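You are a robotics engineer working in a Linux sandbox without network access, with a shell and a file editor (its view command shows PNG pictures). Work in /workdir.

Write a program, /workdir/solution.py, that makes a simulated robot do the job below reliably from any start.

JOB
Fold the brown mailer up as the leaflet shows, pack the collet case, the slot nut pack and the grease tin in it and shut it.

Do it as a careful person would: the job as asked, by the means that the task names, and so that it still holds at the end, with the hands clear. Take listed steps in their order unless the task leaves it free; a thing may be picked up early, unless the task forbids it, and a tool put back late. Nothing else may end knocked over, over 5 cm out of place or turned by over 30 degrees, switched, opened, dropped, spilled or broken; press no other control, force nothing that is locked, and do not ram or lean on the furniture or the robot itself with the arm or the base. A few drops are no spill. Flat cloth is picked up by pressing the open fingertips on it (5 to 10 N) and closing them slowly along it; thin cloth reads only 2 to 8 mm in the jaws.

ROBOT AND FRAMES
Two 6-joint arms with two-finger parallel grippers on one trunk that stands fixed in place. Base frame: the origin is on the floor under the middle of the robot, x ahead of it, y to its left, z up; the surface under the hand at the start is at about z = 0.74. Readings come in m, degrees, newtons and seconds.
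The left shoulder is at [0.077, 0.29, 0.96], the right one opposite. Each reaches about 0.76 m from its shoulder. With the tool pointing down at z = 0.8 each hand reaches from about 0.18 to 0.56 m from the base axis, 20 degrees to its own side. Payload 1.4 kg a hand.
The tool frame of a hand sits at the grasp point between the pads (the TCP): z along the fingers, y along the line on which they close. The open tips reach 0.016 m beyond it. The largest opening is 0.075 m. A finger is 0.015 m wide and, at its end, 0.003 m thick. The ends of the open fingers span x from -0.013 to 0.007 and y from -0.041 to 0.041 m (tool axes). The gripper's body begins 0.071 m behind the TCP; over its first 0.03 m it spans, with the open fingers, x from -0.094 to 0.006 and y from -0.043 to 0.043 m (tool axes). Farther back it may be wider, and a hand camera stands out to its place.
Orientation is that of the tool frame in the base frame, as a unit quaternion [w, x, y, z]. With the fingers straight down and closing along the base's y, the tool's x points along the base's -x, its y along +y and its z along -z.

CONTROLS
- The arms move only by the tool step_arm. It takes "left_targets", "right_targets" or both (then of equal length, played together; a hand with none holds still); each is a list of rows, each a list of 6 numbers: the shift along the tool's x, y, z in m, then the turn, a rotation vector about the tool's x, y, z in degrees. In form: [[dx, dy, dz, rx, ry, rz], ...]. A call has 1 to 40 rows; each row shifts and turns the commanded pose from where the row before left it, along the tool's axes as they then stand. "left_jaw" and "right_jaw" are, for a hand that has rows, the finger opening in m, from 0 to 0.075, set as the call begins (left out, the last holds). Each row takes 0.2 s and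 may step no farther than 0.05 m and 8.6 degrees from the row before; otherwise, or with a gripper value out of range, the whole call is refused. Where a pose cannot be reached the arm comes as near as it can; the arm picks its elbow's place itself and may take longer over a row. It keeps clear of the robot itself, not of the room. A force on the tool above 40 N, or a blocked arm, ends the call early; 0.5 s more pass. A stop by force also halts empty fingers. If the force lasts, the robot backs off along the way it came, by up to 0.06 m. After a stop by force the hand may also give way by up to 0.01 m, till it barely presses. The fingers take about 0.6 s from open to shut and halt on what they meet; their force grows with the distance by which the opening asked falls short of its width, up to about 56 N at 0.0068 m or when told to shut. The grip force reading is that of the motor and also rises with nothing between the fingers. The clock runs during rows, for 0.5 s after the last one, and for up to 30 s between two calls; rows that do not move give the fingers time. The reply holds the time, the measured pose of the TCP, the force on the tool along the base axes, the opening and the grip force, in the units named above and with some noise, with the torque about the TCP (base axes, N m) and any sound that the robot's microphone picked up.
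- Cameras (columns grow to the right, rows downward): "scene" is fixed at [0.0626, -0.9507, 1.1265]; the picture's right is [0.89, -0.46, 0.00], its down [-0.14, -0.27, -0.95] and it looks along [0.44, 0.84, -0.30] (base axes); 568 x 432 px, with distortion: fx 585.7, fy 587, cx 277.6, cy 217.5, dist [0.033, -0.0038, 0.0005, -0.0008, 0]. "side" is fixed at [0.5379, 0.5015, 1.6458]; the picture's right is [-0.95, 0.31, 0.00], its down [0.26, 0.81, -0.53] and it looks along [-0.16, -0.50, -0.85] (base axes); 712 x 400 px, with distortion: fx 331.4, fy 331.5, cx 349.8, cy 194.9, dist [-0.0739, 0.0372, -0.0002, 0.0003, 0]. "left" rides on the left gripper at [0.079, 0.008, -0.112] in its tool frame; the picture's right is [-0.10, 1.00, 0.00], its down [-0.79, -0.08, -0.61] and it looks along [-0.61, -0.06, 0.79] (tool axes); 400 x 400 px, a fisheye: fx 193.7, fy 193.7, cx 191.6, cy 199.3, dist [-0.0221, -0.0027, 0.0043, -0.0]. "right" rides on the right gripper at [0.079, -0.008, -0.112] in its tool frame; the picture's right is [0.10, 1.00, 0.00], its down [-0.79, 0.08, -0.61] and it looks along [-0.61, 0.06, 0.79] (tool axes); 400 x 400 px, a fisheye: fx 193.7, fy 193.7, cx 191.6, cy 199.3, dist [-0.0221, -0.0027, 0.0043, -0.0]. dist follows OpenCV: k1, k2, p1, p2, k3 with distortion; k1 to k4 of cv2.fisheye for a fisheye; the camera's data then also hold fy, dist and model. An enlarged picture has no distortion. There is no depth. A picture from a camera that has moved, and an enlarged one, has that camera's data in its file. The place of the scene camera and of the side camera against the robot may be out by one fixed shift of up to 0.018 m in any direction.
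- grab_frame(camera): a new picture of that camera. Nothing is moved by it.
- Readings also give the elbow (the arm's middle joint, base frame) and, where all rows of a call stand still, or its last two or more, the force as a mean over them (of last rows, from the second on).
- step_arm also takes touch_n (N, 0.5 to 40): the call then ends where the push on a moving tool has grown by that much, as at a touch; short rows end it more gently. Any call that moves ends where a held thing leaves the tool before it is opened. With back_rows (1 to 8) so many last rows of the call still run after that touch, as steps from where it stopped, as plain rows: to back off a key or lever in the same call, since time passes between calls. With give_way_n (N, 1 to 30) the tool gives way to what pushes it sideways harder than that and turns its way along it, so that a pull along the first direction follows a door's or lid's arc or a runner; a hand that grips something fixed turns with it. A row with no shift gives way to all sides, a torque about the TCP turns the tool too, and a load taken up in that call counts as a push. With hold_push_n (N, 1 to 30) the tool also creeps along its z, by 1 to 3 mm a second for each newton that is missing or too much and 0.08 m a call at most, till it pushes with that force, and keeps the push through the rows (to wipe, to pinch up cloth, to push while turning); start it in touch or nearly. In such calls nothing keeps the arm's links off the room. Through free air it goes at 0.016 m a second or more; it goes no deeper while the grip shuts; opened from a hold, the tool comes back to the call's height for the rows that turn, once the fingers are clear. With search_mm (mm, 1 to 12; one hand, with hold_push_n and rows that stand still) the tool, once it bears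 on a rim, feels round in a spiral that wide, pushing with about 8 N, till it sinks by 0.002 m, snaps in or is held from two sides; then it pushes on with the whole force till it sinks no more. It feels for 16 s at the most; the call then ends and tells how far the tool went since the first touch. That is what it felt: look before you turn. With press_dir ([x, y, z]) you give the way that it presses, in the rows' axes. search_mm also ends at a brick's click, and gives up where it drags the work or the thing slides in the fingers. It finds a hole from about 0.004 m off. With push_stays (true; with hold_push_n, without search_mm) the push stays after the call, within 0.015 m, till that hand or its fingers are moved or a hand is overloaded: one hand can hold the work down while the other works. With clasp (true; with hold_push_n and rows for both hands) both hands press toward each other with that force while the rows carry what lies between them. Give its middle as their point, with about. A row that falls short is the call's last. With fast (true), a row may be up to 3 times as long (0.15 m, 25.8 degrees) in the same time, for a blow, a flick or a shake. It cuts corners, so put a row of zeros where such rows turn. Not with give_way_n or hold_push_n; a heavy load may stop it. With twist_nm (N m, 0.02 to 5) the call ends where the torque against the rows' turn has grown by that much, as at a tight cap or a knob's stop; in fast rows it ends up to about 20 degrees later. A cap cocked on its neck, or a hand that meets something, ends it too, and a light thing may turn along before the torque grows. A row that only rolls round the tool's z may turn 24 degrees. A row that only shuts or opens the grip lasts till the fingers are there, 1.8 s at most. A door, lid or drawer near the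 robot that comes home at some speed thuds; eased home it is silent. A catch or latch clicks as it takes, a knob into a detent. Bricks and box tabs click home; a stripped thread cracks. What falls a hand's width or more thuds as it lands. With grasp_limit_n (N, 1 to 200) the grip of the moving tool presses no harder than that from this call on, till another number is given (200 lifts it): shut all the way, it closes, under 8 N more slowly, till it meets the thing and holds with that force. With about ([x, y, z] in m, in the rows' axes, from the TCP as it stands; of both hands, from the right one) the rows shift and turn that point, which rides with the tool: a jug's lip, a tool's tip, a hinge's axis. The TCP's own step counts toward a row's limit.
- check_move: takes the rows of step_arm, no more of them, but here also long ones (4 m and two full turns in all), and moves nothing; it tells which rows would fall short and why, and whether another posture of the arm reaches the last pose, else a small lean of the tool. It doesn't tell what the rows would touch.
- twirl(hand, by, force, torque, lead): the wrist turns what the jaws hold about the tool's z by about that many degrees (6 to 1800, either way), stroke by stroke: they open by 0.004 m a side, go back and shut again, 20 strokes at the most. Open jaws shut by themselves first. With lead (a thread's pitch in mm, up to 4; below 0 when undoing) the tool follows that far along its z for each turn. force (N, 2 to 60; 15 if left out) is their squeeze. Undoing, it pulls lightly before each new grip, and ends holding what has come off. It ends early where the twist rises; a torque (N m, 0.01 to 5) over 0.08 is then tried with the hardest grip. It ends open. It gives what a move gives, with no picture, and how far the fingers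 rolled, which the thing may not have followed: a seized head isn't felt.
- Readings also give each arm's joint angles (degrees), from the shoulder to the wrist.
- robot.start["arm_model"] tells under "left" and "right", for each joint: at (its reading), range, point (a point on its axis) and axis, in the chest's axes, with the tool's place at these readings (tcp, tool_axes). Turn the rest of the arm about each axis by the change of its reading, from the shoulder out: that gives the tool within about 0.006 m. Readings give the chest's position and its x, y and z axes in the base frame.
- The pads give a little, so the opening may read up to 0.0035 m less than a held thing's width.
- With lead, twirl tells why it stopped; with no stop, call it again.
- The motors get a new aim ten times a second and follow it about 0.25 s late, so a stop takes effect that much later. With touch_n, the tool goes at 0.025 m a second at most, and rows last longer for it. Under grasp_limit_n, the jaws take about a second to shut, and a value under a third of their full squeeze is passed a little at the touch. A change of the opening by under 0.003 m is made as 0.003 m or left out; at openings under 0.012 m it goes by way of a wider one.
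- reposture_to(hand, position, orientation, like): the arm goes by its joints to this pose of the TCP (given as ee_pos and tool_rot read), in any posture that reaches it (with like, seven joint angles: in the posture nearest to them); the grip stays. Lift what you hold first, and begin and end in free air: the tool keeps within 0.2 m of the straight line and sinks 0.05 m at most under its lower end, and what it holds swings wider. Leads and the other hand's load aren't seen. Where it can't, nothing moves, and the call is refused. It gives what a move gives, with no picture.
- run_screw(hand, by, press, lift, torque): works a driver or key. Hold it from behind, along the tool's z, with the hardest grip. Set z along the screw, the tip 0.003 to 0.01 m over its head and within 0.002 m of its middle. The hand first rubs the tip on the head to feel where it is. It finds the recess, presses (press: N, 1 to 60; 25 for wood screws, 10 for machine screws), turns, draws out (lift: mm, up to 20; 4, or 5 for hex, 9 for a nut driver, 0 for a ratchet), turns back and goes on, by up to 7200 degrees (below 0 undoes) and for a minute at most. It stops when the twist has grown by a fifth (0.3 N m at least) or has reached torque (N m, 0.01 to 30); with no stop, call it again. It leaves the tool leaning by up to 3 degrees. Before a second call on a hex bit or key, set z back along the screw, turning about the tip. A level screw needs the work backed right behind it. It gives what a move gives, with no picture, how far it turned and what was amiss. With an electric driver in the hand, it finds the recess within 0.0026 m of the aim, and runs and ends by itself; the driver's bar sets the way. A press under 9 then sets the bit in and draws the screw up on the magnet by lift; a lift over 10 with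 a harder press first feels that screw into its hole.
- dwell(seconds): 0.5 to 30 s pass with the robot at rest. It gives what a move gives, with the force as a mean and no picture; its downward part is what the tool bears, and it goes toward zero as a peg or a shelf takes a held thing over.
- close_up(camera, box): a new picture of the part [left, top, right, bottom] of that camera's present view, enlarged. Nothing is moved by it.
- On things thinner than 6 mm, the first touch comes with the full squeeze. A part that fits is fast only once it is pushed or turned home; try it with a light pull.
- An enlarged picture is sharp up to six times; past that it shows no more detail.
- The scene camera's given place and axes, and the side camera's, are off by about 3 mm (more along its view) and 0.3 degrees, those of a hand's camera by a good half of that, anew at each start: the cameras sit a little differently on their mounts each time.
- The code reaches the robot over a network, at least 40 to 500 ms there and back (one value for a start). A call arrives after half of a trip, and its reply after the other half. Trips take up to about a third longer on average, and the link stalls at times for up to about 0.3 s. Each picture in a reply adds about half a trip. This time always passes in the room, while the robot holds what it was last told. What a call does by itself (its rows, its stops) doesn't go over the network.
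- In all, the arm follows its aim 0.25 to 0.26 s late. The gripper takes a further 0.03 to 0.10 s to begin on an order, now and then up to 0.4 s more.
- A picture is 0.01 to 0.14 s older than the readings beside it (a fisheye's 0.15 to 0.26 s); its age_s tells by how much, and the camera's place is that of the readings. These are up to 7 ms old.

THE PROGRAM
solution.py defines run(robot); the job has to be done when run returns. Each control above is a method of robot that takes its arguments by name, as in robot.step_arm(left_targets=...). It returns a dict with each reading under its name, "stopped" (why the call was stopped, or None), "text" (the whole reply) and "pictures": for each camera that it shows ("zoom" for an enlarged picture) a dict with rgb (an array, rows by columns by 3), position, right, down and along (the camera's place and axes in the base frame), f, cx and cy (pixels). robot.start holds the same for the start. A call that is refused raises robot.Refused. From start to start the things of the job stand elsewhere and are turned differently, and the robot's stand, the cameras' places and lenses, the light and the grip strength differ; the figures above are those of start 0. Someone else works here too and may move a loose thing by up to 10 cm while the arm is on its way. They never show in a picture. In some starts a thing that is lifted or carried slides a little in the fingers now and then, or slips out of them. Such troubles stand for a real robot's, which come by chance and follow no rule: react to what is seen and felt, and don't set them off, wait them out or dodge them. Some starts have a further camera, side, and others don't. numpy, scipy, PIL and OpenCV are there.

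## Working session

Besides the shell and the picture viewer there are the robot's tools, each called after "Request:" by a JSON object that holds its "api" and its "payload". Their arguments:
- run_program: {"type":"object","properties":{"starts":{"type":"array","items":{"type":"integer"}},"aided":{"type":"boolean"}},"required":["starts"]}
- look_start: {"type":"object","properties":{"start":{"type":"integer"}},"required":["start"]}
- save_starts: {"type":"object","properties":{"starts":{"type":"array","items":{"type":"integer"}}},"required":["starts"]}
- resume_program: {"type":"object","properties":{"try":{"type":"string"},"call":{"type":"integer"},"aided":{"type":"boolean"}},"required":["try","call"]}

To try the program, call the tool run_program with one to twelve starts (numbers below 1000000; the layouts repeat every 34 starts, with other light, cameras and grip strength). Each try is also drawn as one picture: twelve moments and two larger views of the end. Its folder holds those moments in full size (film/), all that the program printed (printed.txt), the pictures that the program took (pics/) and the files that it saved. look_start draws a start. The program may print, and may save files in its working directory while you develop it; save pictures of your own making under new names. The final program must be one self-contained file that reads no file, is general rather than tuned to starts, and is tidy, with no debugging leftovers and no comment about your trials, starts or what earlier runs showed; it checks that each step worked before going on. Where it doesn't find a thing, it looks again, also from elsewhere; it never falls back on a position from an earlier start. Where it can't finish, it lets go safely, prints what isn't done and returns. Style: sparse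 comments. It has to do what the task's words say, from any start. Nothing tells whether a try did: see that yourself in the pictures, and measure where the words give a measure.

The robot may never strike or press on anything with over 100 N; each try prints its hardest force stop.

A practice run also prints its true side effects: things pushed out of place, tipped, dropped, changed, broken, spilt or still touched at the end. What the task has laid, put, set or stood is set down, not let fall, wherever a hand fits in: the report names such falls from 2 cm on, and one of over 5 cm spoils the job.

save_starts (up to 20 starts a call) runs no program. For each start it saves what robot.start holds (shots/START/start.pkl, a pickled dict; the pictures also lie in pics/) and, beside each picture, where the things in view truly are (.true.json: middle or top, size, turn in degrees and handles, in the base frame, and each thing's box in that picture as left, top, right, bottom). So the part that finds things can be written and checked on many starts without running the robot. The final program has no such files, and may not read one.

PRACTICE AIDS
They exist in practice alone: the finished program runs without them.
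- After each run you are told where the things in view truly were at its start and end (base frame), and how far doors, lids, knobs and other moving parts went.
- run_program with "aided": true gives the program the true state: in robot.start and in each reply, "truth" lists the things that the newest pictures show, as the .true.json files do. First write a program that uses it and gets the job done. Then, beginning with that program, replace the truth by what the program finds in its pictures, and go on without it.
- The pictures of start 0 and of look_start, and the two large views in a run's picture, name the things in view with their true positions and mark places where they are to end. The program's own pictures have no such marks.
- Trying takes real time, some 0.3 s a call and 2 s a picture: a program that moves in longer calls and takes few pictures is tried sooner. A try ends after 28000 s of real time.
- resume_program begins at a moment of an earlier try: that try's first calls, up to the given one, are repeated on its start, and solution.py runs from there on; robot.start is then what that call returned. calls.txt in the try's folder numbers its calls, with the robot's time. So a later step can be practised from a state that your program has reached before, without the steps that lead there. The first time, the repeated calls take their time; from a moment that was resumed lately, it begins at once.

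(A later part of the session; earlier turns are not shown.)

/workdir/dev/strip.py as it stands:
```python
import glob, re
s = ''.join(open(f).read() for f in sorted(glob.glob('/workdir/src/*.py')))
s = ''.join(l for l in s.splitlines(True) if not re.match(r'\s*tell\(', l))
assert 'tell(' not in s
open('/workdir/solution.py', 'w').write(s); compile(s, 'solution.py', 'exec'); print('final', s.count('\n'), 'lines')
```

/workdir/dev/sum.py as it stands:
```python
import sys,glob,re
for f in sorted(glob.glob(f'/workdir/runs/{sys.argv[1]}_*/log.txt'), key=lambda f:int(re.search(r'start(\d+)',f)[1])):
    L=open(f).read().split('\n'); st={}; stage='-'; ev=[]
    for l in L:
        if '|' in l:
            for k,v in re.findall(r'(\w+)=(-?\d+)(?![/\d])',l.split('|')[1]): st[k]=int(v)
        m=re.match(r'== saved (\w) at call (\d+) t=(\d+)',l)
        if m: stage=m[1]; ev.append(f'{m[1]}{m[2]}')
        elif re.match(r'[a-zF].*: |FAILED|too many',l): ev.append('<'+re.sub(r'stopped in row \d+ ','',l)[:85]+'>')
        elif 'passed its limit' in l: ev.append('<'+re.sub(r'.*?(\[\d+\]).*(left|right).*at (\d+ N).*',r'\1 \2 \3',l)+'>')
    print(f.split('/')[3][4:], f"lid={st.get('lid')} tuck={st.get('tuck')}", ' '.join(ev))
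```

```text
truly, at the start (base frame, m): brown mailer middle [0.368, 0.208, 0.741], turned 56.0 degrees; collet case middle [0.41, -0.129, 0.75], turned 136.0 degrees; brown mailer inside top [0.365, 0.211, 0.743], turned 56.0 degrees; slot nut pack middle [0.299, -0.048, 0.751], turned 150.0 degrees; grease tin middle [0.238, 0.478, 0.749], turned 173.0 degrees; brown mailer left inner wall middle [0.266, 0.061, 0.741], turned to 0.0 degrees (shut 90.0, open 0.0); brown mailer left wall top middle [0.283, 0.085, 0.741], turned to 0.0 degrees (shut 90.0, open 0.0); brown mailer left outer wall middle [0.3, 0.11, 0.741], turned to -0.0 degrees (shut 90.0, open 0.0); brown mailer left front ear middle [0.369, 0.07, 0.741], turned to -0.0 degrees (shut 90.0, open 0.0); brown mailer left back ear middle [0.238, 0.16, 0.741], turned to 0.0 degrees (shut 90.0, open 0.0); brown mailer back wall middle [0.301, 0.254, 0.741], turned to -0.0 degrees (shut 90.0, open 0.0); brown mailer lid middle [0.236, 0.299, 0.741], turned to -0.0 degrees (shut 90.0, open 0.0); brown mailer right back ear middle [0.367, 0.347, 0.741], turned to 0.0 degrees (shut 90.0, open 0.0); brown mailer right lid wing middle [0.293, 0.383, 0.741], turned to 0.0 degrees (shut 90.0, open 0.0); brown mailer left lid wing middle [0.178, 0.216, 0.741], turned to 0.0 degrees (shut 90.0, open 0.0); brown mailer tuck flap middle [0.174, 0.341, 0.741], turned to -0.0 degrees (shut 90.0, open 0.0)
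truly, at the end (base frame, m): brown mailer middle [0.401, 0.036, 0.741], turned -90.0 degrees; collet case middle [0.397, -0.016, 0.753], turned 178.0 degrees; slot nut pack middle [0.397, 0.08, 0.754], turned 180.0 degrees; grease tin middle [0.39, 0.038, 0.752], turned 89.0 degrees; brown mailer left wall top middle [0.401, 0.126, 0.794], turned to 93.4 degrees (shut 90.0, open 0.0); leaflet middle [0.566, -0.358, 0.873], turned -89.0 degrees; brown mailer left front ear middle [0.37, 0.126, 0.767], turned to 89.5 degrees (shut 90.0, open 0.0); brown mailer left outer wall middle [0.401, 0.129, 0.768], turned to 89.5 degrees (shut 90.0, open 0.0); brown mailer left lid wing middle [0.401, 0.118, 0.773], turned to 88.7 degrees (shut 90.0, open 0.0); brown mailer left inner wall middle [0.401, 0.122, 0.768], turned to 85.8 degrees (shut 90.0, open 0.0); brown mailer left back ear middle [0.431, 0.126, 0.766], turned to 89.5 degrees (shut 90.0, open 0.0); brown mailer right wall top middle [0.401, -0.054, 0.794], turned to 93.5 degrees (shut 90.0, open 0.0); brown mailer right outer wall middle [0.4, -0.058, 0.768], turned to 89.5 degrees (shut 90.0, open 0.0); brown mailer right inner wall middle [0.401, -0.051, 0.768], turned to 85.7 degrees (shut 90.0, open 0.0); brown mailer right lid wing middle [0.401, -0.047, 0.773], turned to 88.7 degrees (shut 90.0, open 0.0); brown mailer lid middle [0.401, 0.036, 0.792], turned to 91.1 degrees (shut 90.0, open 0.0)
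truly, parts that move: brown mailer left inner wall turns from 90 (shut) to 0 (open) degrees: 0 at the start, -0.2 to 102.8 on the way, 85.8 at the end; brown mailer left wall top turns from 90 (shut) to 0 (open) degrees: 0 at the start, -0.3 to 99.4 on the way, 93.4 at the end; brown mailer left outer wall turns from 90 (shut) to 0 (open) degrees: -0 at the start, -5.3 to 90.6 on the way, 89.5 at the end; brown mailer left front ear turns from 90 (shut) to 0 (open) degrees: -0 at the start, -5.6 to 143.4 on the way, 89.5 at the end; brown mailer left back ear turns from 90 (shut) to 0 (open) degrees: 0 at the start, -5 to 133.9 on the way, 89.5 at the end; brown mailer back wall turns from 90 (shut) to 0 (open) degrees: -0 at the start, -0 to 91.5 on the way, 91.4 at the end; brown mailer lid turns from 90 (shut) to 0 (open) degrees: -0 at the start, -1 to 91.1 on the way, 91.1 at the end; brown mailer right back ear turns from 90 (shut) to 0 (open) degrees: 0 at the start, -1.1 to 132.2 on the way, 89.5 at the end
[968] off | 401,36 y-90.0 t0 
[972] seen [397.6  35.7 -90.5] err [-3.4 -0.3 -0.2] lid=91/83 topL=93/79 innerL=86/100 topR=94/80 innerR=86/100
== saved z at call 972 t=1225

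start 473: the program ran to its end; ended at 1154 s after 970 calls; force stops 1, the hardest at 40 N; side effects: none; picture: runs/171_start473/film.png
truly, at the start (base frame, m): brown mailer middle [0.413, 0.152, 0.741], turned 2.0 degrees; collet case middle [0.283, -0.217, 0.75], turned 105.0 degrees; brown mailer inside top [0.413, 0.156, 0.743], turned 2.0 degrees; slot nut pack middle [0.461, -0.067, 0.751], turned -178.0 degrees; grease tin middle [0.29, 0.496, 0.749], turned -119.0 degrees; brown mailer left lid wing middle [0.306, 0.308, 0.741], turned to 0.0 degrees (shut 90.0, open 0.0); brown mailer left back ear middle [0.297, 0.227, 0.741], turned to 0.0 degrees (shut 90.0, open 0.0); brown mailer lid middle [0.407, 0.312, 0.741], turned to -0.0 degrees (shut 90.0, open 0.0); brown mailer left outer wall middle [0.293, 0.147, 0.741], turned to -0.0 degrees (shut 90.0, open 0.0); brown mailer back wall middle [0.41, 0.233, 0.741], turned to -0.0 degrees (shut 90.0, open 0.0); brown mailer left wall top middle [0.264, 0.146, 0.741], turned to 0.0 degrees (shut 90.0, open 0.0); brown mailer left inner wall middle [0.234, 0.145, 0.741], turned to 0.0 degrees (shut 90.0, open 0.0); brown mailer tuck flap middle [0.404, 0.387, 0.741], turned to -0.0 degrees (shut 90.0, open 0.0); brown mailer left front ear middle [0.303, 0.068, 0.741], turned to -0.0 degrees (shut 90.0, open 0.0); brown mailer right lid wing middle [0.508, 0.317, 0.741], turned to 0.0 degrees (shut 90.0, open 0.0); brown mailer right back ear middle [0.523, 0.236, 0.741], turned to 0.0 degrees (shut 90.0, open 0.0)
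truly, at the end (base frame, m): brown mailer middle [0.404, 0.03, 0.741], turned -90.0 degrees; collet case middle [0.398, -0.02, 0.753], turned 0.0 degrees; brown mailer inside top [0.408, 0.03, 0.743], turned -90.0 degrees; slot nut pack middle [0.402, 0.076, 0.754], turned 179.0 degrees; grease tin middle [0.396, 0.033, 0.752], turned -179.0 degrees; brown mailer left wall top middle [0.405, 0.12, 0.794], turned to 93.2 degrees (shut 90.0, open 0.0); leaflet middle [0.561, -0.362, 0.873], turned -92.0 degrees; brown mailer left front ear middle [0.374, 0.121, 0.767], turned to 89.5 degrees (shut 90.0, open 0.0); brown mailer left outer wall middle [0.405, 0.124, 0.768], turned to 89.5 degrees (shut 90.0, open 0.0); brown mailer left lid wing middle [0.405, 0.113, 0.773], turned to 88.7 degrees (shut 90.0, open 0.0); brown mailer left inner wall middle [0.405, 0.117, 0.768], turned to 86.0 degrees (shut 90.0, open 0.0); brown mailer left back ear middle [0.435, 0.12, 0.766], turned to 89.5 degrees (shut 90.0, open 0.0); brown mailer right wall top middle [0.404, -0.06, 0.794], turned to 93.3 degrees (shut 90.0, open 0.0); brown mailer right front ear middle [0.373, -0.06, 0.767], turned to 89.5 degrees (shut 90.0, open 0.0); brown mailer right outer wall middle [0.404, -0.063, 0.768], turned to 89.5 degrees (shut 90.0, open 0.0); brown mailer right inner wall middle [0.404, -0.056, 0.768], turned to 85.9 degrees (shut 90.0, open 0.0)
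truly, parts that move: brown mailer left lid wing turns from 90 (shut) to 0 (open) degrees: 0 at the start, -6.2 to 89 on the way, 88.7 at the end; brown mailer left back ear turns from 90 (shut) to 0 (open) degrees: 0 at the start, -3.7 to 135.6 on the way, 89.5 at the end; brown mailer lid turns from 90 (shut) to 0 (open) degrees: -0 at the start, -1 to 91.1 on the way, 91.1 at the end; brown mailer left outer wall turns from 90 (shut) to 0 (open) degrees: -0 at the start, -4.4 to 90.7 on the way, 89.5 at the end; brown mailer back wall turns from 90 (shut) to 0 (open) degrees: -0 at the start, -0 to 91.5 on the way, 91.4 at the end; brown mailer left wall top turns from 90 (shut) to 0 (open) degrees: 0 at the start, -0.4 to 95 on the way, 93.2 at the end; brown mailer left inner wall turns from 90 (shut) to 0 (open) degrees: 0 at the start, -0.3 to 102.8 on the way, 86 at the end; brown mailer tuck flap turns from 90 (shut) to 0 (open) degrees: -0 at the start, -0 to 139.3 on the way, 88.4 at the end
[958] off | 404,30 y-90.5 t0 
[962] seen [394.7  33.8 -89.8] err [-9.3  3.8  0.5] lid=91/83 topL=93/78 innerL=86/100 topR=93/79 innerR=86/100
== saved z at call 962 t=1146

start 477: the program ran to its end; ended at 1018 s after 911 calls; force stops 0; side effects: none; picture: runs/171_start477/film.png
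truly, at the start (base frame, m): brown mailer middle [0.347, -0.02, 0.741], turned -66.0 degrees; collet case middle [0.295, -0.468, 0.75], turned 141.0 degrees; brown mailer inside top [0.351, -0.019, 0.743], turned -66.0 degrees; slot nut pack middle [0.256, -0.348, 0.751], turned 100.0 degrees; grease tin middle [0.246, 0.261, 0.749], turned -39.0 degrees; brown mailer left front ear middle [0.229, 0.051, 0.741], turned to -0.0 degrees (shut 90.0, open 0.0); brown mailer front wall middle [0.274, -0.053, 0.741], turned to 0.0 degrees (shut 90.0, open 0.0); brown mailer left outer wall middle [0.298, 0.089, 0.741], turned to -0.0 degrees (shut 90.0, open 0.0); brown mailer left wall top middle [0.286, 0.117, 0.741], turned to 0.0 degrees (shut 90.0, open 0.0); brown mailer left inner wall middle [0.274, 0.143, 0.741], turned to 0.0 degrees (shut 90.0, open 0.0); brown mailer left back ear middle [0.373, 0.115, 0.741], turned to 0.0 degrees (shut 90.0, open 0.0); brown mailer back wall middle [0.421, 0.012, 0.741], turned to -0.0 degrees (shut 90.0, open 0.0); brown mailer right inner wall middle [0.42, -0.184, 0.741], turned to 0.0 degrees (shut 90.0, open 0.0); brown mailer right front ear middle [0.321, -0.156, 0.741], turned to -0.0 degrees (shut 90.0, open 0.0); brown mailer right wall top middle [0.408, -0.157, 0.741], turned to 0.0 degrees (shut 90.0, open 0.0); leaflet middle [0.465, -0.536, 0.873], turned -90.0 degrees
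truly, at the end (base frame, m): brown mailer middle [0.41, 0.032, 0.741], turned -90.0 degrees; collet case middle [0.407, -0.018, 0.753], turned 179.0 degrees; brown mailer inside top [0.414, 0.032, 0.743], turned -90.0 degrees; slot nut pack middle [0.405, 0.087, 0.754], turned 176.0 degrees; brown mailer left wall top middle [0.409, 0.123, 0.794], turned to 93.5 degrees (shut 90.0, open 0.0); leaflet middle [0.465, -0.536, 0.873], turned -90.0 degrees; brown mailer left outer wall middle [0.409, 0.126, 0.768], turned to 89.5 degrees (shut 90.0, open 0.0); brown mailer left lid wing middle [0.409, 0.115, 0.773], turned to 88.7 degrees (shut 90.0, open 0.0); brown mailer left inner wall middle [0.409, 0.119, 0.768], turned to 85.7 degrees (shut 90.0, open 0.0); brown mailer left back ear middle [0.439, 0.123, 0.766], turned to 89.5 degrees (shut 90.0, open 0.0); brown mailer right wall top middle [0.41, -0.058, 0.794], turned to 93.3 degrees (shut 90.0, open 0.0); brown mailer right front ear middle [0.379, -0.058, 0.767], turned to 89.5 degrees (shut 90.0, open 0.0); brown mailer right outer wall middle [0.41, -0.061, 0.768], turned to 89.5 degrees (shut 90.0, open 0.0); brown mailer right inner wall middle [0.41, -0.054, 0.768], turned to 85.9 degrees (shut 90.0, open 0.0); brown mailer lid middle [0.41, 0.032, 0.792], turned to 91.1 degrees (shut 90.0, open 0.0); brown mailer right lid wing middle [0.41, -0.05, 0.773], turned to 88.7 degrees (shut 90.0, open 0.0)
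truly, parts that move: brown mailer left front ear turns from 90 (shut) to 0 (open) degrees: -0 at the start, -5.2 to 145.8 on the way, 89.5 at the end; brown mailer front wall turns from 90 (shut) to 0 (open) degrees: 0 at the start, 0 to 139.9 on the way, 89 at the end; brown mailer left outer wall turns from 90 (shut) to 0 (open) degrees: -0 at the start, -3.5 to 90.7 on the way, 89.5 at the end; brown mailer left wall top turns from 90 (shut) to 0 (open) degrees: 0 at the start, -0.5 to 98.8 on the way, 93.5 at the end; brown mailer left inner wall turns from 90 (shut) to 0 (open) degrees: 0 at the start, -0.3 to 106.4 on the way, 85.7 at the end; brown mailer left back ear turns from 90 (shut) to 0 (open) degrees: 0 at the start, -3.6 to 132 on the way, 89.5 at the end; brown mailer back wall turns from 90 (shut) to 0 (open) degrees: -0 at the start, -0 to 91.5 on the way, 91.4 at the end; brown mailer right inner wall turns from 90 (shut) to 0 (open) degrees: 0 at the start, 0 to 110.2 on the way, 85.9 at the end
[899] off | 410,32 y-89.5 t0 
[903] seen [400.8  35.6 -89.5] err [-9.2  3.6  0.2] lid=91/84 topL=94/77 innerL=86/100 topR=93/79 innerR=86/100
== saved z at call 903 t=1011

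start 478: the program ran to its end; ended at 1382 s after 927 calls; force stops 0; side effects: none; picture: runs/171_start478/film.png
truly, at the start (base frame, m): brown mailer middle [0.283, -0.072, 0.741], turned -112.0 degrees; collet case middle [0.224, -0.449, 0.75], turned -112.0 degrees; brown mailer inside top [0.287, -0.074, 0.743], turned -112.0 degrees; slot nut pack middle [0.312, -0.319, 0.751], turned -54.0 degrees; grease tin middle [0.291, 0.329, 0.749], turned 121.0 degrees; brown mailer left front ear middle [0.252, 0.063, 0.741], turned to -0.0 degrees (shut 90.0, open 0.0); brown mailer left outer wall middle [0.328, 0.039, 0.741], turned to -0.0 degrees (shut 90.0, open 0.0); brown mailer right inner wall middle [0.217, -0.238, 0.741], turned to 0.0 degrees (shut 90.0, open 0.0); brown mailer left wall top middle [0.339, 0.067, 0.741], turned to 0.0 degrees (shut 90.0, open 0.0); brown mailer front wall middle [0.209, -0.042, 0.741], turned to 0.0 degrees (shut 90.0, open 0.0); brown mailer right wall top middle [0.227, -0.211, 0.741], turned to 0.0 degrees (shut 90.0, open 0.0); brown mailer right back ear middle [0.315, -0.207, 0.741], turned to 0.0 degrees (shut 90.0, open 0.0); brown mailer left inner wall middle [0.35, 0.094, 0.741], turned to 0.0 degrees (shut 90.0, open 0.0); brown mailer right outer wall middle [0.239, -0.184, 0.741], turned to -0.0 degrees (shut 90.0, open 0.0); brown mailer left back ear middle [0.399, 0.004, 0.741], turned to 0.0 degrees (shut 90.0, open 0.0); brown mailer back wall middle [0.358, -0.102, 0.741], turned to -0.0 degrees (shut 90.0, open 0.0)
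truly, at the end (base frame, m): brown mailer middle [0.407, 0.04, 0.741], turned -87.0 degrees; collet case middle [0.404, -0.012, 0.753], turned -178.0 degrees; brown mailer inside top [0.411, 0.041, 0.743], turned -87.0 degrees; grease tin middle [0.397, 0.045, 0.752], turned -176.0 degrees; brown mailer left wall top middle [0.402, 0.13, 0.794], turned to 93.5 degrees (shut 90.0, open 0.0); leaflet middle [0.5, -0.502, 0.873], turned -87.0 degrees; brown mailer left front ear middle [0.371, 0.129, 0.767], turned to 89.5 degrees (shut 90.0, open 0.0); brown mailer left outer wall middle [0.401, 0.134, 0.768], turned to 89.5 degrees (shut 90.0, open 0.0); brown mailer left lid wing middle [0.402, 0.123, 0.773], turned to 88.7 degrees (shut 90.0, open 0.0); brown mailer left inner wall middle [0.402, 0.127, 0.768], turned to 85.7 degrees (shut 90.0, open 0.0); brown mailer left back ear middle [0.431, 0.132, 0.766], turned to 89.5 degrees (shut 90.0, open 0.0); brown mailer right wall top middle [0.412, -0.05, 0.794], turned to 93.5 degrees (shut 90.0, open 0.0); brown mailer right outer wall middle [0.413, -0.053, 0.768], turned to 89.5 degrees (shut 90.0, open 0.0); brown mailer right inner wall middle [0.412, -0.046, 0.768], turned to 85.7 degrees (shut 90.0, open 0.0); brown mailer right lid wing middle [0.412, -0.042, 0.773], turned to 88.7 degrees (shut 90.0, open 0.0); brown mailer lid middle [0.407, 0.04, 0.792], turned to 91.1 degrees (shut 90.0, open 0.0)
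truly, parts that move: brown mailer left front ear turns from 90 (shut) to 0 (open) degrees: -0 at the start, -4 to 148.2 on the way, 89.5 at the end; brown mailer left outer wall turns from 90 (shut) to 0 (open) degrees: -0 at the start, -2.8 to 90.7 on the way, 89.5 at the end; brown mailer right inner wall turns from 90 (shut) to 0 (open) degrees: 0 at the start, -0.1 to 112 on the way, 85.7 at the end; brown mailer left wall top turns from 90 (shut) to 0 (open) degrees: 0 at the start, -0.3 to 99.3 on the way, 93.5 at the end; brown mailer front wall turns from 90 (shut) to 0 (open) degrees: 0 at the start, 0 to 139.2 on the way, 89 at the end; brown mailer right wall top turns from 90 (shut) to 0 (open) degrees: 0 at the start, -0.1 to 95 on the way, 93.5 at the end; brown mailer right back ear turns from 90 (shut) to 0 (open) degrees: 0 at the start, -1.1 to 132.8 on the way, 89.5 at the end; brown mailer left inner wall turns from 90 (shut) to 0 (open) degrees: 0 at the start, -0.2 to 106.6 on the way, 85.7 at the end
[911] off | 407,40 y-86.7 t0 
[917] seen [397.4  35.1 -87.3] err [-9.6 -4.9 -0.8] lid=91/84 topL=94/77 innerL=86/100 topR=94/79 innerR=86/100
== saved z at call 917 t=1370
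```

```bash
cd /workdir; ls; ls src dev; python3 dev/strip.py; wc solution.py; awk 'length>130' solution.py | wc -l; diff -q solution.py tmp/final_170.py
```

```text
__pycache__
dev
pics
runs
shots
solution.py
src
start0
tmp
dev:
aid.py
b.sh
cam.py
dry.py
e1.py
e2.py
e3.py
e4.py
ed.py
geo.py
lib0.py
lid.py
lock.py
lock2.py
lock3.py
lock4.py
mk.sh
model.py
mont.py
near.py
off.py
p.sh
q.sh
strip.py
sum.py
v.py
v2.py
x1.py
x2.py
x3.py
x4.py
x5.py
x6.py
x7.py
x8.py
x9.py

src:
a_geom.py
b_model.py
c_robot.py
d_vision.py
e_job.py
f_move.py
g_fold.py
h_pack.py
i_close.py
j_main.py
final 2032 lines
  2032  13019 101442 solution.py
0
```

```bash
cd /workdir; python3 dev/sum.py 171 | cut -c1-420; grep -h "^[a-z].*:" runs/171_*/log.txt | grep -v ^stations | sort | uniq -c
```

```text
start446 lid=91 tuck=89 s61 <bringing the mailer into place: a finger slips off the edge> a193 f244 b317 e456 w718 p879 z969
start447 lid=91 tuck=88 s58 a140 <[173] right 40 N> <raising the front wall: (right hand): the force on the tool passed its limit at 40 N > f191 b258 e360 w640 p774 z866
start448 lid=91 tuck=88 s61 a122 f173 b240 e359 w643 p773 z867
start449 lid=91 tuck=88 s55 a176 f225 b292 e437 w679 p803 z893
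start450 lid=91 tuck=89 s55 a179 f232 b299 e454 <[490] right 40 N> <rolling a side wall in: (right hand): the force on the tool passed its limit at 40 N > w754 p876 z962
start455 lid=91 tuck=89 s61 <picking up the slot nut pack: it has moved> <picking up the slot nut pack: it has moved> <picking up the slot nut pack: it has moved> <picking up the slot nut pack: it has moved> <picking up the slot nut pack: it has moved> <picking up the slot nut pack: it has moved> <bringing the mailer into place: a finger slips off the edge> a347 f398 b465 e547 w777 p905 z1001
start464 lid=91 tuck=89 s61 a139 f192 b259 e371 w627 <picking up the collet case: a pose is out of reach> <picking up the slot nut pack: it has moved> p824 z914
start467 lid=91 tuck=88 s61 a95 f148 b213 e378 w638 p830 z922
start470 lid=91 tuck=89 s55 <bringing the mailer into place: a finger slips off the edge> a276 f329 b396 e496 w752 p876 z972
start473 lid=91 tuck=88 s61 a222 <[257] right 40 N> <raising the front wall: (right hand): the force on the tool passed its limit at 40 N > f275 b344 e444 w696 <carrying the slot nut pack: (right hand): the held thing left the tool; the commanded> p866 z962
start477 lid=91 tuck=88 s61 <picking up the grease tin: it has moved> a149 f202 b263 e414 w672 p817 z903
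start478 lid=91 tuck=88 s61 a95 <raising the front wall: the finger slips off the edge> f184 b253 e355 w621 p819 z917
      3 bringing the mailer into place: a finger slips off the edge
      1 carrying the slot nut pack: stopped in row 12 (right hand): the held thing left the tool; the commanded pose is now the measured one
      1 picking up the collet case: a pose is out of reach
      1 picking up the grease tin: it has moved
      7 picking up the slot nut pack: it has moved
      2 raising the front wall: stopped in row 1 (right hand): the force on the tool passed its limit at 40 N (the readings are from after the stop); the commanded pose is now the measured one
      1 raising the front wall: the finger slips off the edge
      1 rolling a side wall in: stopped in row 7 (right hand): the force on the tool passed its limit at 40 N (the readings are from after the stop); the commanded pose is now the measured one
```

```bash
cd /workdir; ls runs/171_*455* | head -20; grep -n -B6 -A3 "it has moved" runs/171_*455*/log.txt | cut -c1-260 | head -120
```

```text
calls.txt
film
film.png
log.txt
pics
printed.txt
solution.py
state_a.pkl
state_b.pkl
state_e.pkl
state_f.pkl
state_p.pkl
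state_s.pkl
state_w.pkl
state_z.pkl
5-[66] collet [ 336.5 -194. ] err [7.5 9. ] 2
6-[75] again collet case True [ 1. -1.  0.] | 420,181 y-179.3 t0 
7-[77] high -3.1 at [-110  387    6] F [ 0  0 -1] w64.0 | 420,181 y-179.3 t0 
8-[90] collet [ 256.5 -245. ] err [9.5 6. ] 4
9-[95] slot n [ 565.5 -111. ] err [ 4.5 19. ] -87
10-[104] again slot nut pack True [ 17. -19.   0.] | 420,181 y-179.3 t0 
11:picking up the slot nut pack: it has moved
12-[109] slot n [ 567.5 -113. ] err [ 6.5 17. ] -87
13-[120] slot n [ 566.5 -112. ] err [ 5.5 18. ] -87
14-[129] again slot nut pack True [ 15. -16.   0.] | 420,181 y-179.3 t0 
15:picking up the slot nut pack: it has moved
16-[134] slot n [ 566.5 -112. ] err [ 5.5 18. ] -87
17-[145] slot n [ 565. -112.] err [ 4. 18.] -88
18-[152] again slot nut pack True [ 17. -17.   0.] | 420,181 y-179.3 t0 
19:picking up the slot nut pack: it has moved
20-[157] slot n [ 567.  -112.5] err [ 6.  17.5] -89
21-[168] slot n [ 566.  -112.5] err [ 5.  17.5] -89
22-[177] again slot nut pack True [ 16. -18.   0.] | 420,181 y-179.3 t0 
23:picking up the slot nut pack: it has moved
24-[182] slot n [ 566.  -111.5] err [ 5.  18.5] -88
25-[193] slot n [ 565.5 -112.5] err [ 4.5 17.5] -89
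26-[196] again slot nut pack True [ 16. -16.   0.] | 420,181 y-179.3 t0 
27:picking up the slot nut pack: it has moved
28-[201] slot n [ 566.5 -112.5] err [ 5.5 17.5] -88
29-[212] slot n [ 566.5 -112.5] err [ 5.5 17.5] -86
30-[221] again slot nut pack True [ 16. -20.   0.] | 420,181 y-179.3 t0 
31:picking up the slot nut pack: it has moved
32-[226] slot n [ 566.5 -112.5] err [ 5.5 17.5] -87
33-[237] slot n [ 566.5 -112.5] err [ 5.5 17.5] -89
34-[246] again slot nut pack True [0. 2. 0.] | 420,181 y-179.3 t0 
```

```bash
cd /workdir; cat src/h_pack.py
```

```text
# ---------------------------------------------------------------- packing
class Packer(Folder):
    def over_berth(self, thing, height, u=None, back=0, push=0):
        R = self.axes @ Ry(thing.tilt) @ askew(180, 0, -90, DIP)
        place = self.centre + self.axes @ (thing.berth[0] if u is None else u, thing.berth[1] - back, height)
        return Pose(place, R, self.grasp(thing, place, 0, DIP).at, -push * UP)

    def inside(self, thing):
        return (abs((thing.place - self.centre) @ self.axes)[:2] < (75, 45)).all()

    def packed(self, thing):
        """Whether its place is in the box and the last views show its colour there."""
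        shown = sum(view.overlap(view.colours[thing.colour], [thing.outline(view, *thing.place[:2], thing.yaw)])
                    for view in self.views)
        tell(self, f'{thing.name} shown {shown}')
        return shown > 40 and self.inside(thing)

    def fetch(self, thing):
        """Bring a thing to just above its berth; returns the hand that has it there, if any."""
        held = self.pick_up(thing, (DIP,), 45)
        if not held:
            return self.park(thing, self.work_area, self.work_area)
        arm = held[0]
        try:
            self.travel({arm: self.over_berth(thing, 50, -190 * arm.side, 12)})
            self.carry(arm, thing, self.over_berth(thing, 78, -160 * arm.side, 12), self.over_berth(thing, 76, back=12),
                       self.over_berth(thing, 62, back=3), self.over_berth(thing, 40), speed=70)
            return arm
        except Trouble as trouble:
            print(f'carrying the {thing.name}: {trouble}')
        if self.holds(arm, thing):
            self.shift(arm, UP * max(90 - arm.point()[2], 0), speed=60)
            self.rig.move(arm, self.over_berth(thing, 80, -190 * arm.side, 12), speed=60)
            self.put_down(arm, thing, DIP)
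        else:
            thing.place = arm.point() * (1, 1, 0)
            self.back_off()
        self.find(thing, arm)

    def stow(self, thing):
        """Set a thing down in its berth; one that should be in the box and does not show there is looked for."""
        if self.inside(thing):
            return self.find(thing)
        rig, arm = self.rig, self.fetch(thing)
        if arm:
            floor = 3 + thing.size[1] / 2 * abs(sin(thing.tilt))
            with suppress(Trouble):
                rig.settle(arm)
                rig.move(arm, self.over_berth(thing, floor + 10), speed=50, rest=0)
                rig.move(arm, self.over_berth(thing, floor), self.over_berth(thing, floor, push=3), speed=25)
            tell(self, 'down', arm, self.over_berth(thing, 0).at * [1, arm.side, 1])
            thing.place, thing.yaw = self.over_berth(thing, 0).place, self.state[2] + 90
            rig.move(arm, self.over_berth(thing, floor), jaw=thing.size[1] + 6, rest=3)
            rig.move(arm, self.over_berth(thing, 40), self.over_berth(thing, 70, back=8), speed=60, rest=0)
            rig.move(arm, self.over_berth(thing, 90, -190 * arm.side, 20))

    def pack(self):
        for thing in self.things:
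            self.attempt(f'packing the {thing.name}', lambda: self.stow(thing), None, lambda: self.packed(thing), 7, needed=False)
            if not self.inside(thing):
                raise Trouble(f'the {thing.name} is not in the mailer')
            tell(self, str(where(self)))
```

```bash
cd /workdir; cat src/f_move.py
```

```text
# ---------------------------------------------------------------- making room and bringing the mailer round
DIP = 26
DIPS = DIP, 38, 12, 0, -15, -25, -33
BITE = 11
# Places on the flat mailer's edge that a fingertip can push, with the edge's outward direction.
EDGES = [(s * u, v, 90 - s * (90 - normal)) for s in (1, -1) for u, v, normal in (
    (204.2, 0, 0), (140, 76, 0), (140, -76, 0), (125.8, 171, 0), (128, 95.5, 60), (128, -95.5, -60), (104, 196.7, 70),
    (50, -106.6, -90), (40, 257.3, 90))]
# Where the fingers come low while folding.
LANES = [(s * u, v) for s in (1, -1) for u, v in ((235, -25), (235, 35), (170, -75), (170, 60), (160, 170), (0, 260), (110, 260))]


def clasps():
    """Pairs of edge places that face each other, with the direction from the first to the second and the edges' own."""
    for *a, out_a in EDGES:
        for *b, out_b in EDGES:
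            way = np.degrees(np.arctan2(b[1] - a[1], b[0] - a[0]))
            skews = wrap(A([out_a + 180, out_b]) - way)
            if abs(skews).max() < 24 and a != b:
                yield A([(*a, 0), (*b, 0)]), way, skews


def distance_to(states, spots):
    """For each cell of the table, how far it is from the mailer in these states and from fingers at these spots."""
    free = np.ones(GRID.shape[:2], 'u1')
    for state in states:
        for outline in np.split(rims(state)[0], CUTS):
            cv2.fillPoly(free, [cells(outline)[:, ::-1].copy()], 0)
    for spot in spots:
        cv2.circle(free, cells(spot)[::-1].tolist(), 35 // CELL, 0, -1)
    return cv2.distanceTransform(free, cv2.DIST_L2, 5) * CELL


class Station:
    """Where the mailer may lie for a step: ranges of x and y, and spheres round it (u, v, z, radius) that must clear the room."""

    def __init__(self, bench, xs, ys, outposts, wish):
        self.bench, self.outposts = bench, A(outposts, float)
        self.xs, self.ys = np.maximum(xs, bench.near + 85), np.minimum(ys, bench.left - 250)
        places = [A([x, y, -90]) for x in np.linspace(*self.xs, 5) for y in np.linspace(*self.ys, 12)]
        self.goal = max(places, key=lambda place: self.room(place) - np.linalg.norm((place[:2] - wish[:2]) * (.3, .06)))

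    def room(self, state):
        centres = self.outposts[:, :3] @ Rz(state[2]).T + (*state[:2], 0)
        return min((self.bench.room(centres) - self.outposts[:, 3]).min(), 22)

    def suits(self, state):
        x, y, yaw = state[:3]
        return (self.xs[0] - 5 < x < self.xs[1] + 9 and self.ys[0] - 18 < y < self.ys[1] + 10 and abs(yaw + 90) < 4.5
                and self.room(state) > self.room(self.goal) - 9)


class Mover(Job):
    def find(self, thing, arm=None):
        """Make sure where a thing lies: from where the arm stands, else in the last views, else by looking around."""
        def seen(views):
            return thing.refine(views, allowed, thing.place) or thing.refine(views, allowed, thing.search(views, allowed))

        allowed = self.bench.on_table(GRID) & (self.bench.off_leaflet(GRID) > 5)
        if seen([self.look(arm)] if arm else self.views):
            return
        targets = [(x, y, 0) for y in (-250, 300, 0, -450) for x in (400, 520)]
        for target in targets if thing.place is None else [thing.place, *targets]:
            hand = self.left if target[1] > self.centre[1] else self.right
            poses = [self.sight(hand, target, *sight) for sight in SIGHTS]
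            pose = max(poses, key=lambda pose: min(self.ease(hand, pose, floor=60), 25))
            if self.ease(hand, pose, floor=60) > 10:
                self.travel({self.other(hand): self.rest(self.other(hand))})
                self.travel({hand: pose}, rest=2)
                if seen([self.look(hand)]):
                    return
        raise Trouble(f'the {thing.name} is not to be found')

    def grasp(self, thing, place, heading, dip, height=0, push=0):
        """Jaws across a thing, the camera toward `heading`; the tool point is the middle of its underside."""
        R = askew(heading - 90, 0, heading, dip)
        at = TIP + R.T @ Rz(heading) @ A([(-15 - thing.berth[1]) * max(dip / DIP, -.5), 0, BITE - thing.size[2]])
        return Pose(place + UP * height, R, at, -push * UP)

    def grasp_ease(self, arm, thing, place, heading, dip):
        others = [other for other in self.things if other is not thing and other.place is not None]
        low = self.ease(arm, self.grasp(thing, place, heading, dip), jaw=thing.size[1] + 22, things=others)
        low = min(low, arm.side * place[1] + 110)
        return low if low < -10 else min(low, self.ease(arm, self.grasp(thing, place, heading, dip, 60)))

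    def best_grasp(self, thing, dips):
        """The arm, heading and dip that take a thing most freely, and how freely."""
        def merit(arm, heading, dip):
            ease = min(self.grasp_ease(arm, thing, thing.place, heading, dip), 22)
            return ease - abs(dip - DIP) / 12 - abs(heading - 180) / 90 + arm.side * (thing.place[1] - 30) / 80

        headings = range(60, 301, 20) if thing.round else (thing.yaw % 360, (thing.yaw + 180) % 360)
        best = max(product(self.arms, headings, dips), key=lambda grasp: merit(*grasp))
        return best, self.grasp_ease(best[0], thing, thing.place, *best[1:])

    def holds(self, arm, thing):
        return thing.size[1] - 2.7 < arm.width < thing.size[1] + 3

    def carry(self, arm, thing, *waypoints, **options):
        if self.holds(arm, thing):
            self.rig.move(arm, *waypoints, **options)
        if not self.holds(arm, thing):
            thing.upset = True
            raise Trouble(f'the {thing.name} is not in the hand')

    def take(self, arm, thing, heading, dip, height):
        """Go down on a thing, making sure by sight and by touch that it has stayed where it was, and lift it."""
        rig, place = self.rig, thing.place
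        rig.move(arm, self.grasp(thing, place, heading, dip, 22), speed=60, rest=1)
        rig.settle(arm)
        still = thing.refine([self.look(arm)], self.bench.on_table(GRID), place)
        tell(self, f'again {thing.name} {still} {thing.place - place}')
        if not still or np.linalg.norm(thing.place - place) > 8:
            raise Trouble('it has moved')
        rig.move(arm, self.grasp(thing, place, heading, dip), speed=30)
        tell(self, f'high {(arm.pose()[0] - arm.pose(arm.goal)[0])[2]:.1f}', arm)
        if (arm.pose()[0] - arm.pose(arm.goal)[0])[2] > 5:
            raise Trouble('a finger has come down on it')
        rig.grip(arm, thing.size[1] - 4.5, 5)
        self.carry(arm, thing, self.grasp(thing, place, heading, dip, height), speed=60)

    def pick_up(self, thing, dips, height, by_ends=False, least=3):
        """Look at a thing from close by, take it and lift it; returns arm, heading and dip, or None if no grasp is free."""
        thing.name_sides(by_ends)
        for _ in range(8):
            (arm, heading, dip), ease = self.best_grasp(thing, dips)
            if ease < least:
                return None
            place, yaw, width = thing.place, thing.yaw, thing.size[1]
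            self.travel({self.other(arm): self.rest(self.other(arm))})
            with suppress(Trouble):
                self.travel({arm: self.grasp(thing, place, heading, dip, 60)}, {arm: width + 22}, rest=2)
            self.find(thing, arm)
            turn = 0 if thing.round else wrap(2 * (thing.yaw - yaw)) / 2
            if np.linalg.norm(thing.place - place) > 15 or abs(turn) > 15 or thing.size[1] != width:
                continue
            try:
                self.take(arm, thing, heading + turn, dip, height)
                return arm, heading + turn, dip
            except Trouble as trouble:
                print(f'picking up the {thing.name}: {trouble}')
                thing.upset = True
                if 'reach' in str(trouble):
                    least = min(ease + 4, 22)
            if self.holds(arm, thing):
                self.put_down(arm, thing, dip)
            else:
                self.back_off()
            self.find(thing, arm)
        raise Trouble(f'the {thing.name} cannot be picked up')

    def put_down(self, arm, thing, dip):
        """Lower a thing to the table where it is, if the hand still has it, and lift the hand."""
        at, (p, R) = self.grasp(thing, UP, 0, dip).at, arm.pose(arm.goal)
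        thing.place, thing.yaw = (p + R @ at) * (1, 1, 0), np.degrees(np.arctan2(R[1, 0], R[0, 0]))
        if self.holds(arm, thing):
            low = Pose(thing.place, R, at)
            with suppress(Trouble):
                self.rig.move(arm, low, Pose(thing.place, R, at, -3 * UP), speed=25)
            self.rig.move(arm, low, jaw=thing.size[1] + 16, rest=3)
        self.rig.move(arm, Pose(thing.place + UP * 60, R, at), speed=60, rest=2)

    def park(self, thing, now, later):
        """Set a thing down where it is out of the way now and, if it can be, later as well."""
        tries = (self.pick_up(thing, DIPS, 40, by_ends, least) for least in (3, -10) for by_ends in (False, True))
        held = next(filter(None, tries), None)
        if not held:
            raise Trouble(f'the {thing.name} is out of reach')
        arm, heading, dip = held
        start, apart = thing.place, np.full(now.shape, 130.)
        for other in self.things:
            if other is not thing and other.place is not None:
                apart = np.minimum(apart, np.linalg.norm(GRID - other.place, axis=2))
        merit = np.minimum(later, 75) + apart / 3 - np.linalg.norm(GRID - start, axis=2) / 25
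        merit += np.minimum(self.bench.room(GRID), 130) / 6
        merit[(now < thing.radius + 18) | (apart < 85) | ~self.bench.on_table(GRID, thing.radius + 15)] = -np.inf
        spots, merit = GRID[::4, ::4].reshape(-1, 3), merit[::4, ::4].ravel()
        order = np.argsort(-merit)[:np.isfinite(merit).sum()]
        choices = ((spot, turn, bow) for spot in spots[order] for turn in 180 + A([0, -35, -70, 35]) * arm.side
                   if min(self.grasp_ease(arm, thing, spot, turn, d) for d in (dip, DIP)) > 14 for bow in (0, 50, 100))
        for spot, turn, bow in choices:
            shares = np.linspace(0, 1, 10)[1:]
            places = A([start + (spot - start) * s - ALONG * bow * sin(180 * s ** .6) for s in shares])
            way = [self.grasp(thing, place, heading + (turn - heading) * s, dip, 40) for place, s in zip(places, shares)]
            room = self.bench.room(places + UP * 40).min()
            if room > thing.radius and min(self.ease(arm, pose, jaw=thing.size[1]) for pose in way) > 2:
                break
        else:
            spot, turn, way = start, heading, [self.grasp(thing, start, heading, dip, 40)]
        with suppress(Trouble):
            self.carry(arm, thing, *way, self.grasp(thing, spot, turn, dip, 12), speed=90, rest=0)
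        self.put_down(arm, thing, dip)
        self.find(thing, arm)
        if spot is start:
            raise Trouble(f'there is no room to put the {thing.name} aside')

    def clear(self, now, later):
        """Move aside whatever lies in the area needed now; True if anything had to be moved."""
        moved = False
        for _ in range(8):
            blocking = [thing for thing in self.things if now[tuple(cells(thing.place))] < thing.radius + 6]
            if not blocking:
                return moved
            self.park(max(blocking, key=lambda thing: self.best_grasp(thing, (DIP, 12))[1]), now, later)
            moved = True
        raise Trouble('the things cannot be got out of the way')

    def span(self):
        """Jaw opening for sliding the mailer: narrower once the lid stands, to keep the hands off its wings."""
        return 44 if self.angles['back'] > 30 else 75

    def pad(self, arm, clasp, state, dip, gap=0, height=0, down=0., squeeze=0., pull=NO_FORCE):
        """The outer finger's pad against the flat mailer's edge."""
        (spots, way, skews), axes, k = clasp, Rz(state[2]), self.arms.index(arm)
        R = Rz(skews[k]) @ askew(way + 90 + 90 * arm.side, np.degrees(9.2 / self.span()), way - 90, dip)
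        inward = arm.side * unit(spots[1] - spots[0])
        place = (*state[:2], height) + axes @ (spots[k] - inward * gap) - ALONG * max(height - 10, 0) / 3
        return Pose(place, axes @ R, fingertip(R, -inward, self.span()), axes @ inward * squeeze + pull - down * UP)

    def stroke(self, clasp, path):
        """How far along a path this clasp can take the mailer, and each hand's dip."""
        def reach(arm, dip):
            for k, state in enumerate(path):
                pose, askance = self.pad(arm, clasp, state, dip, 8), abs(wrap(state[2] + clasp[1] + 90))
                if askance > 48 or not self.bench.on_table(pose.place, 12) or self.ease(arm, pose) < 9:
                    return k
            return len(path)

        best = [max((reach(arm, dip), -dip) for dip in (3, 14, 26)) for arm in self.arms]
        return min(best)[0] - 1, [-dip for _, dip in best]

    def routes(self, goal):
        """Ways to the goal on which the mailer clears the leaflet and the wall, the shortest first."""
        def middle(state):
            return A([*(state[:2] + (Rz(state[2]) @ MIDDLE)[:2]), state[2]])

        def room(path):
            return min(self.bench.room(outline @ Rz(yaw).T + (x, y, 0)).min() for x, y, yaw in path)

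        outline, start, end = rims(flat(0, 0, 0))[0][::4], middle(self.state), middle(goal)
        end[2] = start[2] + wrap(end[2] - start[2])
        turns = [start[:2], end[:2], *product(np.minimum((400, 440), self.bench.wall - 238), end[1] + np.arange(-40, 121, 40))]
        ways = [[start, end], *([start, (*turn, start[2]), (*turn, end[2]), end] for turn in turns)]
        ways += [[start, (*turn, (start[2] + end[2]) / 2), end] for turn in turns[2:]]
        paths = []
        for way in map(A, ways):
            path = [start]
            for a, b in zip(way, way[1:]):
                path += list(np.linspace(a, b, 1 + int(np.ceil(np.linalg.norm((b - a) / (25, 25, 7)))))[1:])
            paths.append(A([(*(point[:2] - (Rz(point[2]) @ MIDDLE)[:2]), point[2]) for point in path]))
        least = min(room(paths[0][[0, -1]]) - 2, 10)
        return sorted((path for path in paths if room(path) > least), key=len)

    def plan(self, goal):
        """The strokes that bring the mailer to its goal: each a clasp, the dips and a path."""
        def merit(clasp, steps, _):
            slips = self.slips.count(clasp[0].tolist())
            return steps > 0, steps - abs(clasp[2]).max() / 10 - 5 * slips + 3 * (steps == len(path) - 1)

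        plans = []
        for path in self.routes(goal):
            strokes = []
            while len(path) > 1:
                choices = [(clasp, *self.stroke(clasp, path)) for clasp in clasps()]
                clasp, steps, dips = max(choices, key=lambda choice: merit(*choice))
                if steps < 1:
                    break
                strokes.append((clasp, dips, path[:steps + 1]))
                path = path[steps:]
            else:
                plans.append(strokes)
                if len(strokes) == 1 or len(plans) == 3:
                    break
        if not plans:
            raise Trouble('the mailer cannot be brought within reach')
        return min(plans, key=len)

    def drag(self, clasp, dips, path):
        """Clasp the flat mailer between two finger pads and slide it along a path."""
        def hands(state, *how, pulls=(NO_FORCE, NO_FORCE)):
            return {arm: self.pad(arm, clasp, state, dip, *how, pull=pull) for arm, dip, pull in zip(self.arms, dips, pulls)}

        def through(*stages, **options):
            return self.rig.lines({arm: [stage[arm] for stage in stages] for arm in self.arms}, **options)

        here, end = path[0], path[-1]
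        self.travel(hands(here, 9, 45), {arm: self.span() for arm in self.arms})
        through(hands(here, 9, 10), rest=0)
        through(hands(here, 9, 0), hands(here, 9, 0, 3), speed=25)
        through(hands(here, 0, 0, 3, 2), hands(here, 0, 0, 2, 6), speed=25)
        for a, b in zip(path, path[1:]):
            tips = [arm.point(pose.at) for arm, pose in hands(a).items()]
            if np.linalg.norm(tips[1] - tips[0]) < np.linalg.norm(clasp[0][1] - clasp[0][0]) - 32:
                raise Trouble('a finger slips off the edge')
            steps = (*(b - a)[:2], 0) + clasp[0] @ (Rz(b[2]) - Rz(a[2])).T
            through(hands(b, 0, 0, 1, 6, pulls=[.8 * step / (np.linalg.norm(step) + 2) for step in steps]), speed=60, rest=0)
            self.locate(np.r_[b, self.state[3:]])
        through(hands(end, 0, 0, .8, 5), hands(end, 0, 2, 0, 1), hands(end, 10, 4), hands(end, 14, 45), speed=50)

    def choose_stations(self):
        """Where the mailer is to lie while its long walls are raised, for its ears and sides, and for packing."""
        first = Station(self.bench, (376, 388), (20, 75),
                        ((126, 202, 86, 22), (235, 60, 20, 10), (140, 105, 0, 5), (77, 257, 0, 0)), (384, 35))
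        second = Station(self.bench, (362, 386), (20, 135),
                         ((274, 85, 58, 22), (335, 22, 42, 22), (356, 35, 179, 52), (374, 15, 171, 52)), first.goal)
        third = Station(self.bench, (390, 394), (20, 70),
                        ((228, 23, 72, 22), (283, 73, 176, 26), (308, 23, 212, 52)), (392, 35))
        self.stations = first, second, third

    def square_up(self, station):
        """Slide the mailer, one or both long walls raised, by the ends of its flat sides."""
        def slide():
            def room(arm, dip):
                poses = [self.pad(arm, clasp, state, dip, 12, height) for state in path for height in (0, 45)]
                return min(15, *(self.room(arm, pose, self.span()) for pose in poses))

            clasp = A([(-204.2, 0, 0), (204.2, 0, 0)]), 0, (0, 0)
            steps = np.linalg.norm((self.state[:3] - station.goal) / (25, 25, 7))
            path = np.linspace(self.state[:3], station.goal, 2 + int(steps))
            self.drag(clasp, [max((3, 14, 26, 36), key=lambda dip: room(arm, dip)) for arm in self.arms], path)

        if all(abs(self.angles['outer' + end]) + abs(self.angles['top' + end] + self.angles['inner' + end]) < 7 for end in 'LR'):
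            self.attempt('squaring the mailer up', slide, {wall: (self.angles[wall], 4) for wall in ('back', 'front')},
                         lambda: station.suits(self.state), 2, needed=False)

    def make_way(self):
        """Put aside what is in the way, or else slide the mailer on by one stroke; True once all is in place."""
        goal, second = (station.goal for station in self.stations[:2])
        lanes = [(x, y, 0) + Rz(yaw) @ (u, v, 0) for x, y, yaw in (goal, second) for u, v in LANES]
        for thing in self.things:
            self.find(thing)
        if self.stations[0].suits(self.state):
            self.work_area = distance_to([self.state, flat(*second)], lanes)
            return not self.clear(self.work_area, self.work_area)
        strokes = self.plan(goal)
        areas = [([flat(*state) for state in path],
                  [self.pad(arm, clasp, state, 0, 8).place for state in path for arm in self.arms])
                 for clasp, _, path in strokes]
        later = distance_to(sum((area[0] for area in areas), [flat(*second)]), sum((area[1] for area in areas), lanes))
        if not self.clear(distance_to(*areas[0]), later):
            self.aimed = strokes[0]
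            self.drag(*strokes[0])

    def arrange(self):
        """Bring the mailer before the robot with its lid away from it, and put the things out of the way."""
        self.choose_stations()
        troubles = 0
        for _ in range(24):
            self.aimed = None
            try:
                if self.make_way():
                    return
            except Trouble as trouble:
                print(f'bringing the mailer into place: {trouble}')
                self.back_off()
                troubles += 1
                if troubles > 8:
                    break
            self.inspect()
            if self.aimed and (abs(wrap(self.state[:3] - self.aimed[2][-1])) > (20, 20, 8)).any():
                self.slips.append(self.aimed[0][0].tolist())
        raise Trouble('the mailer cannot be brought into place')
```

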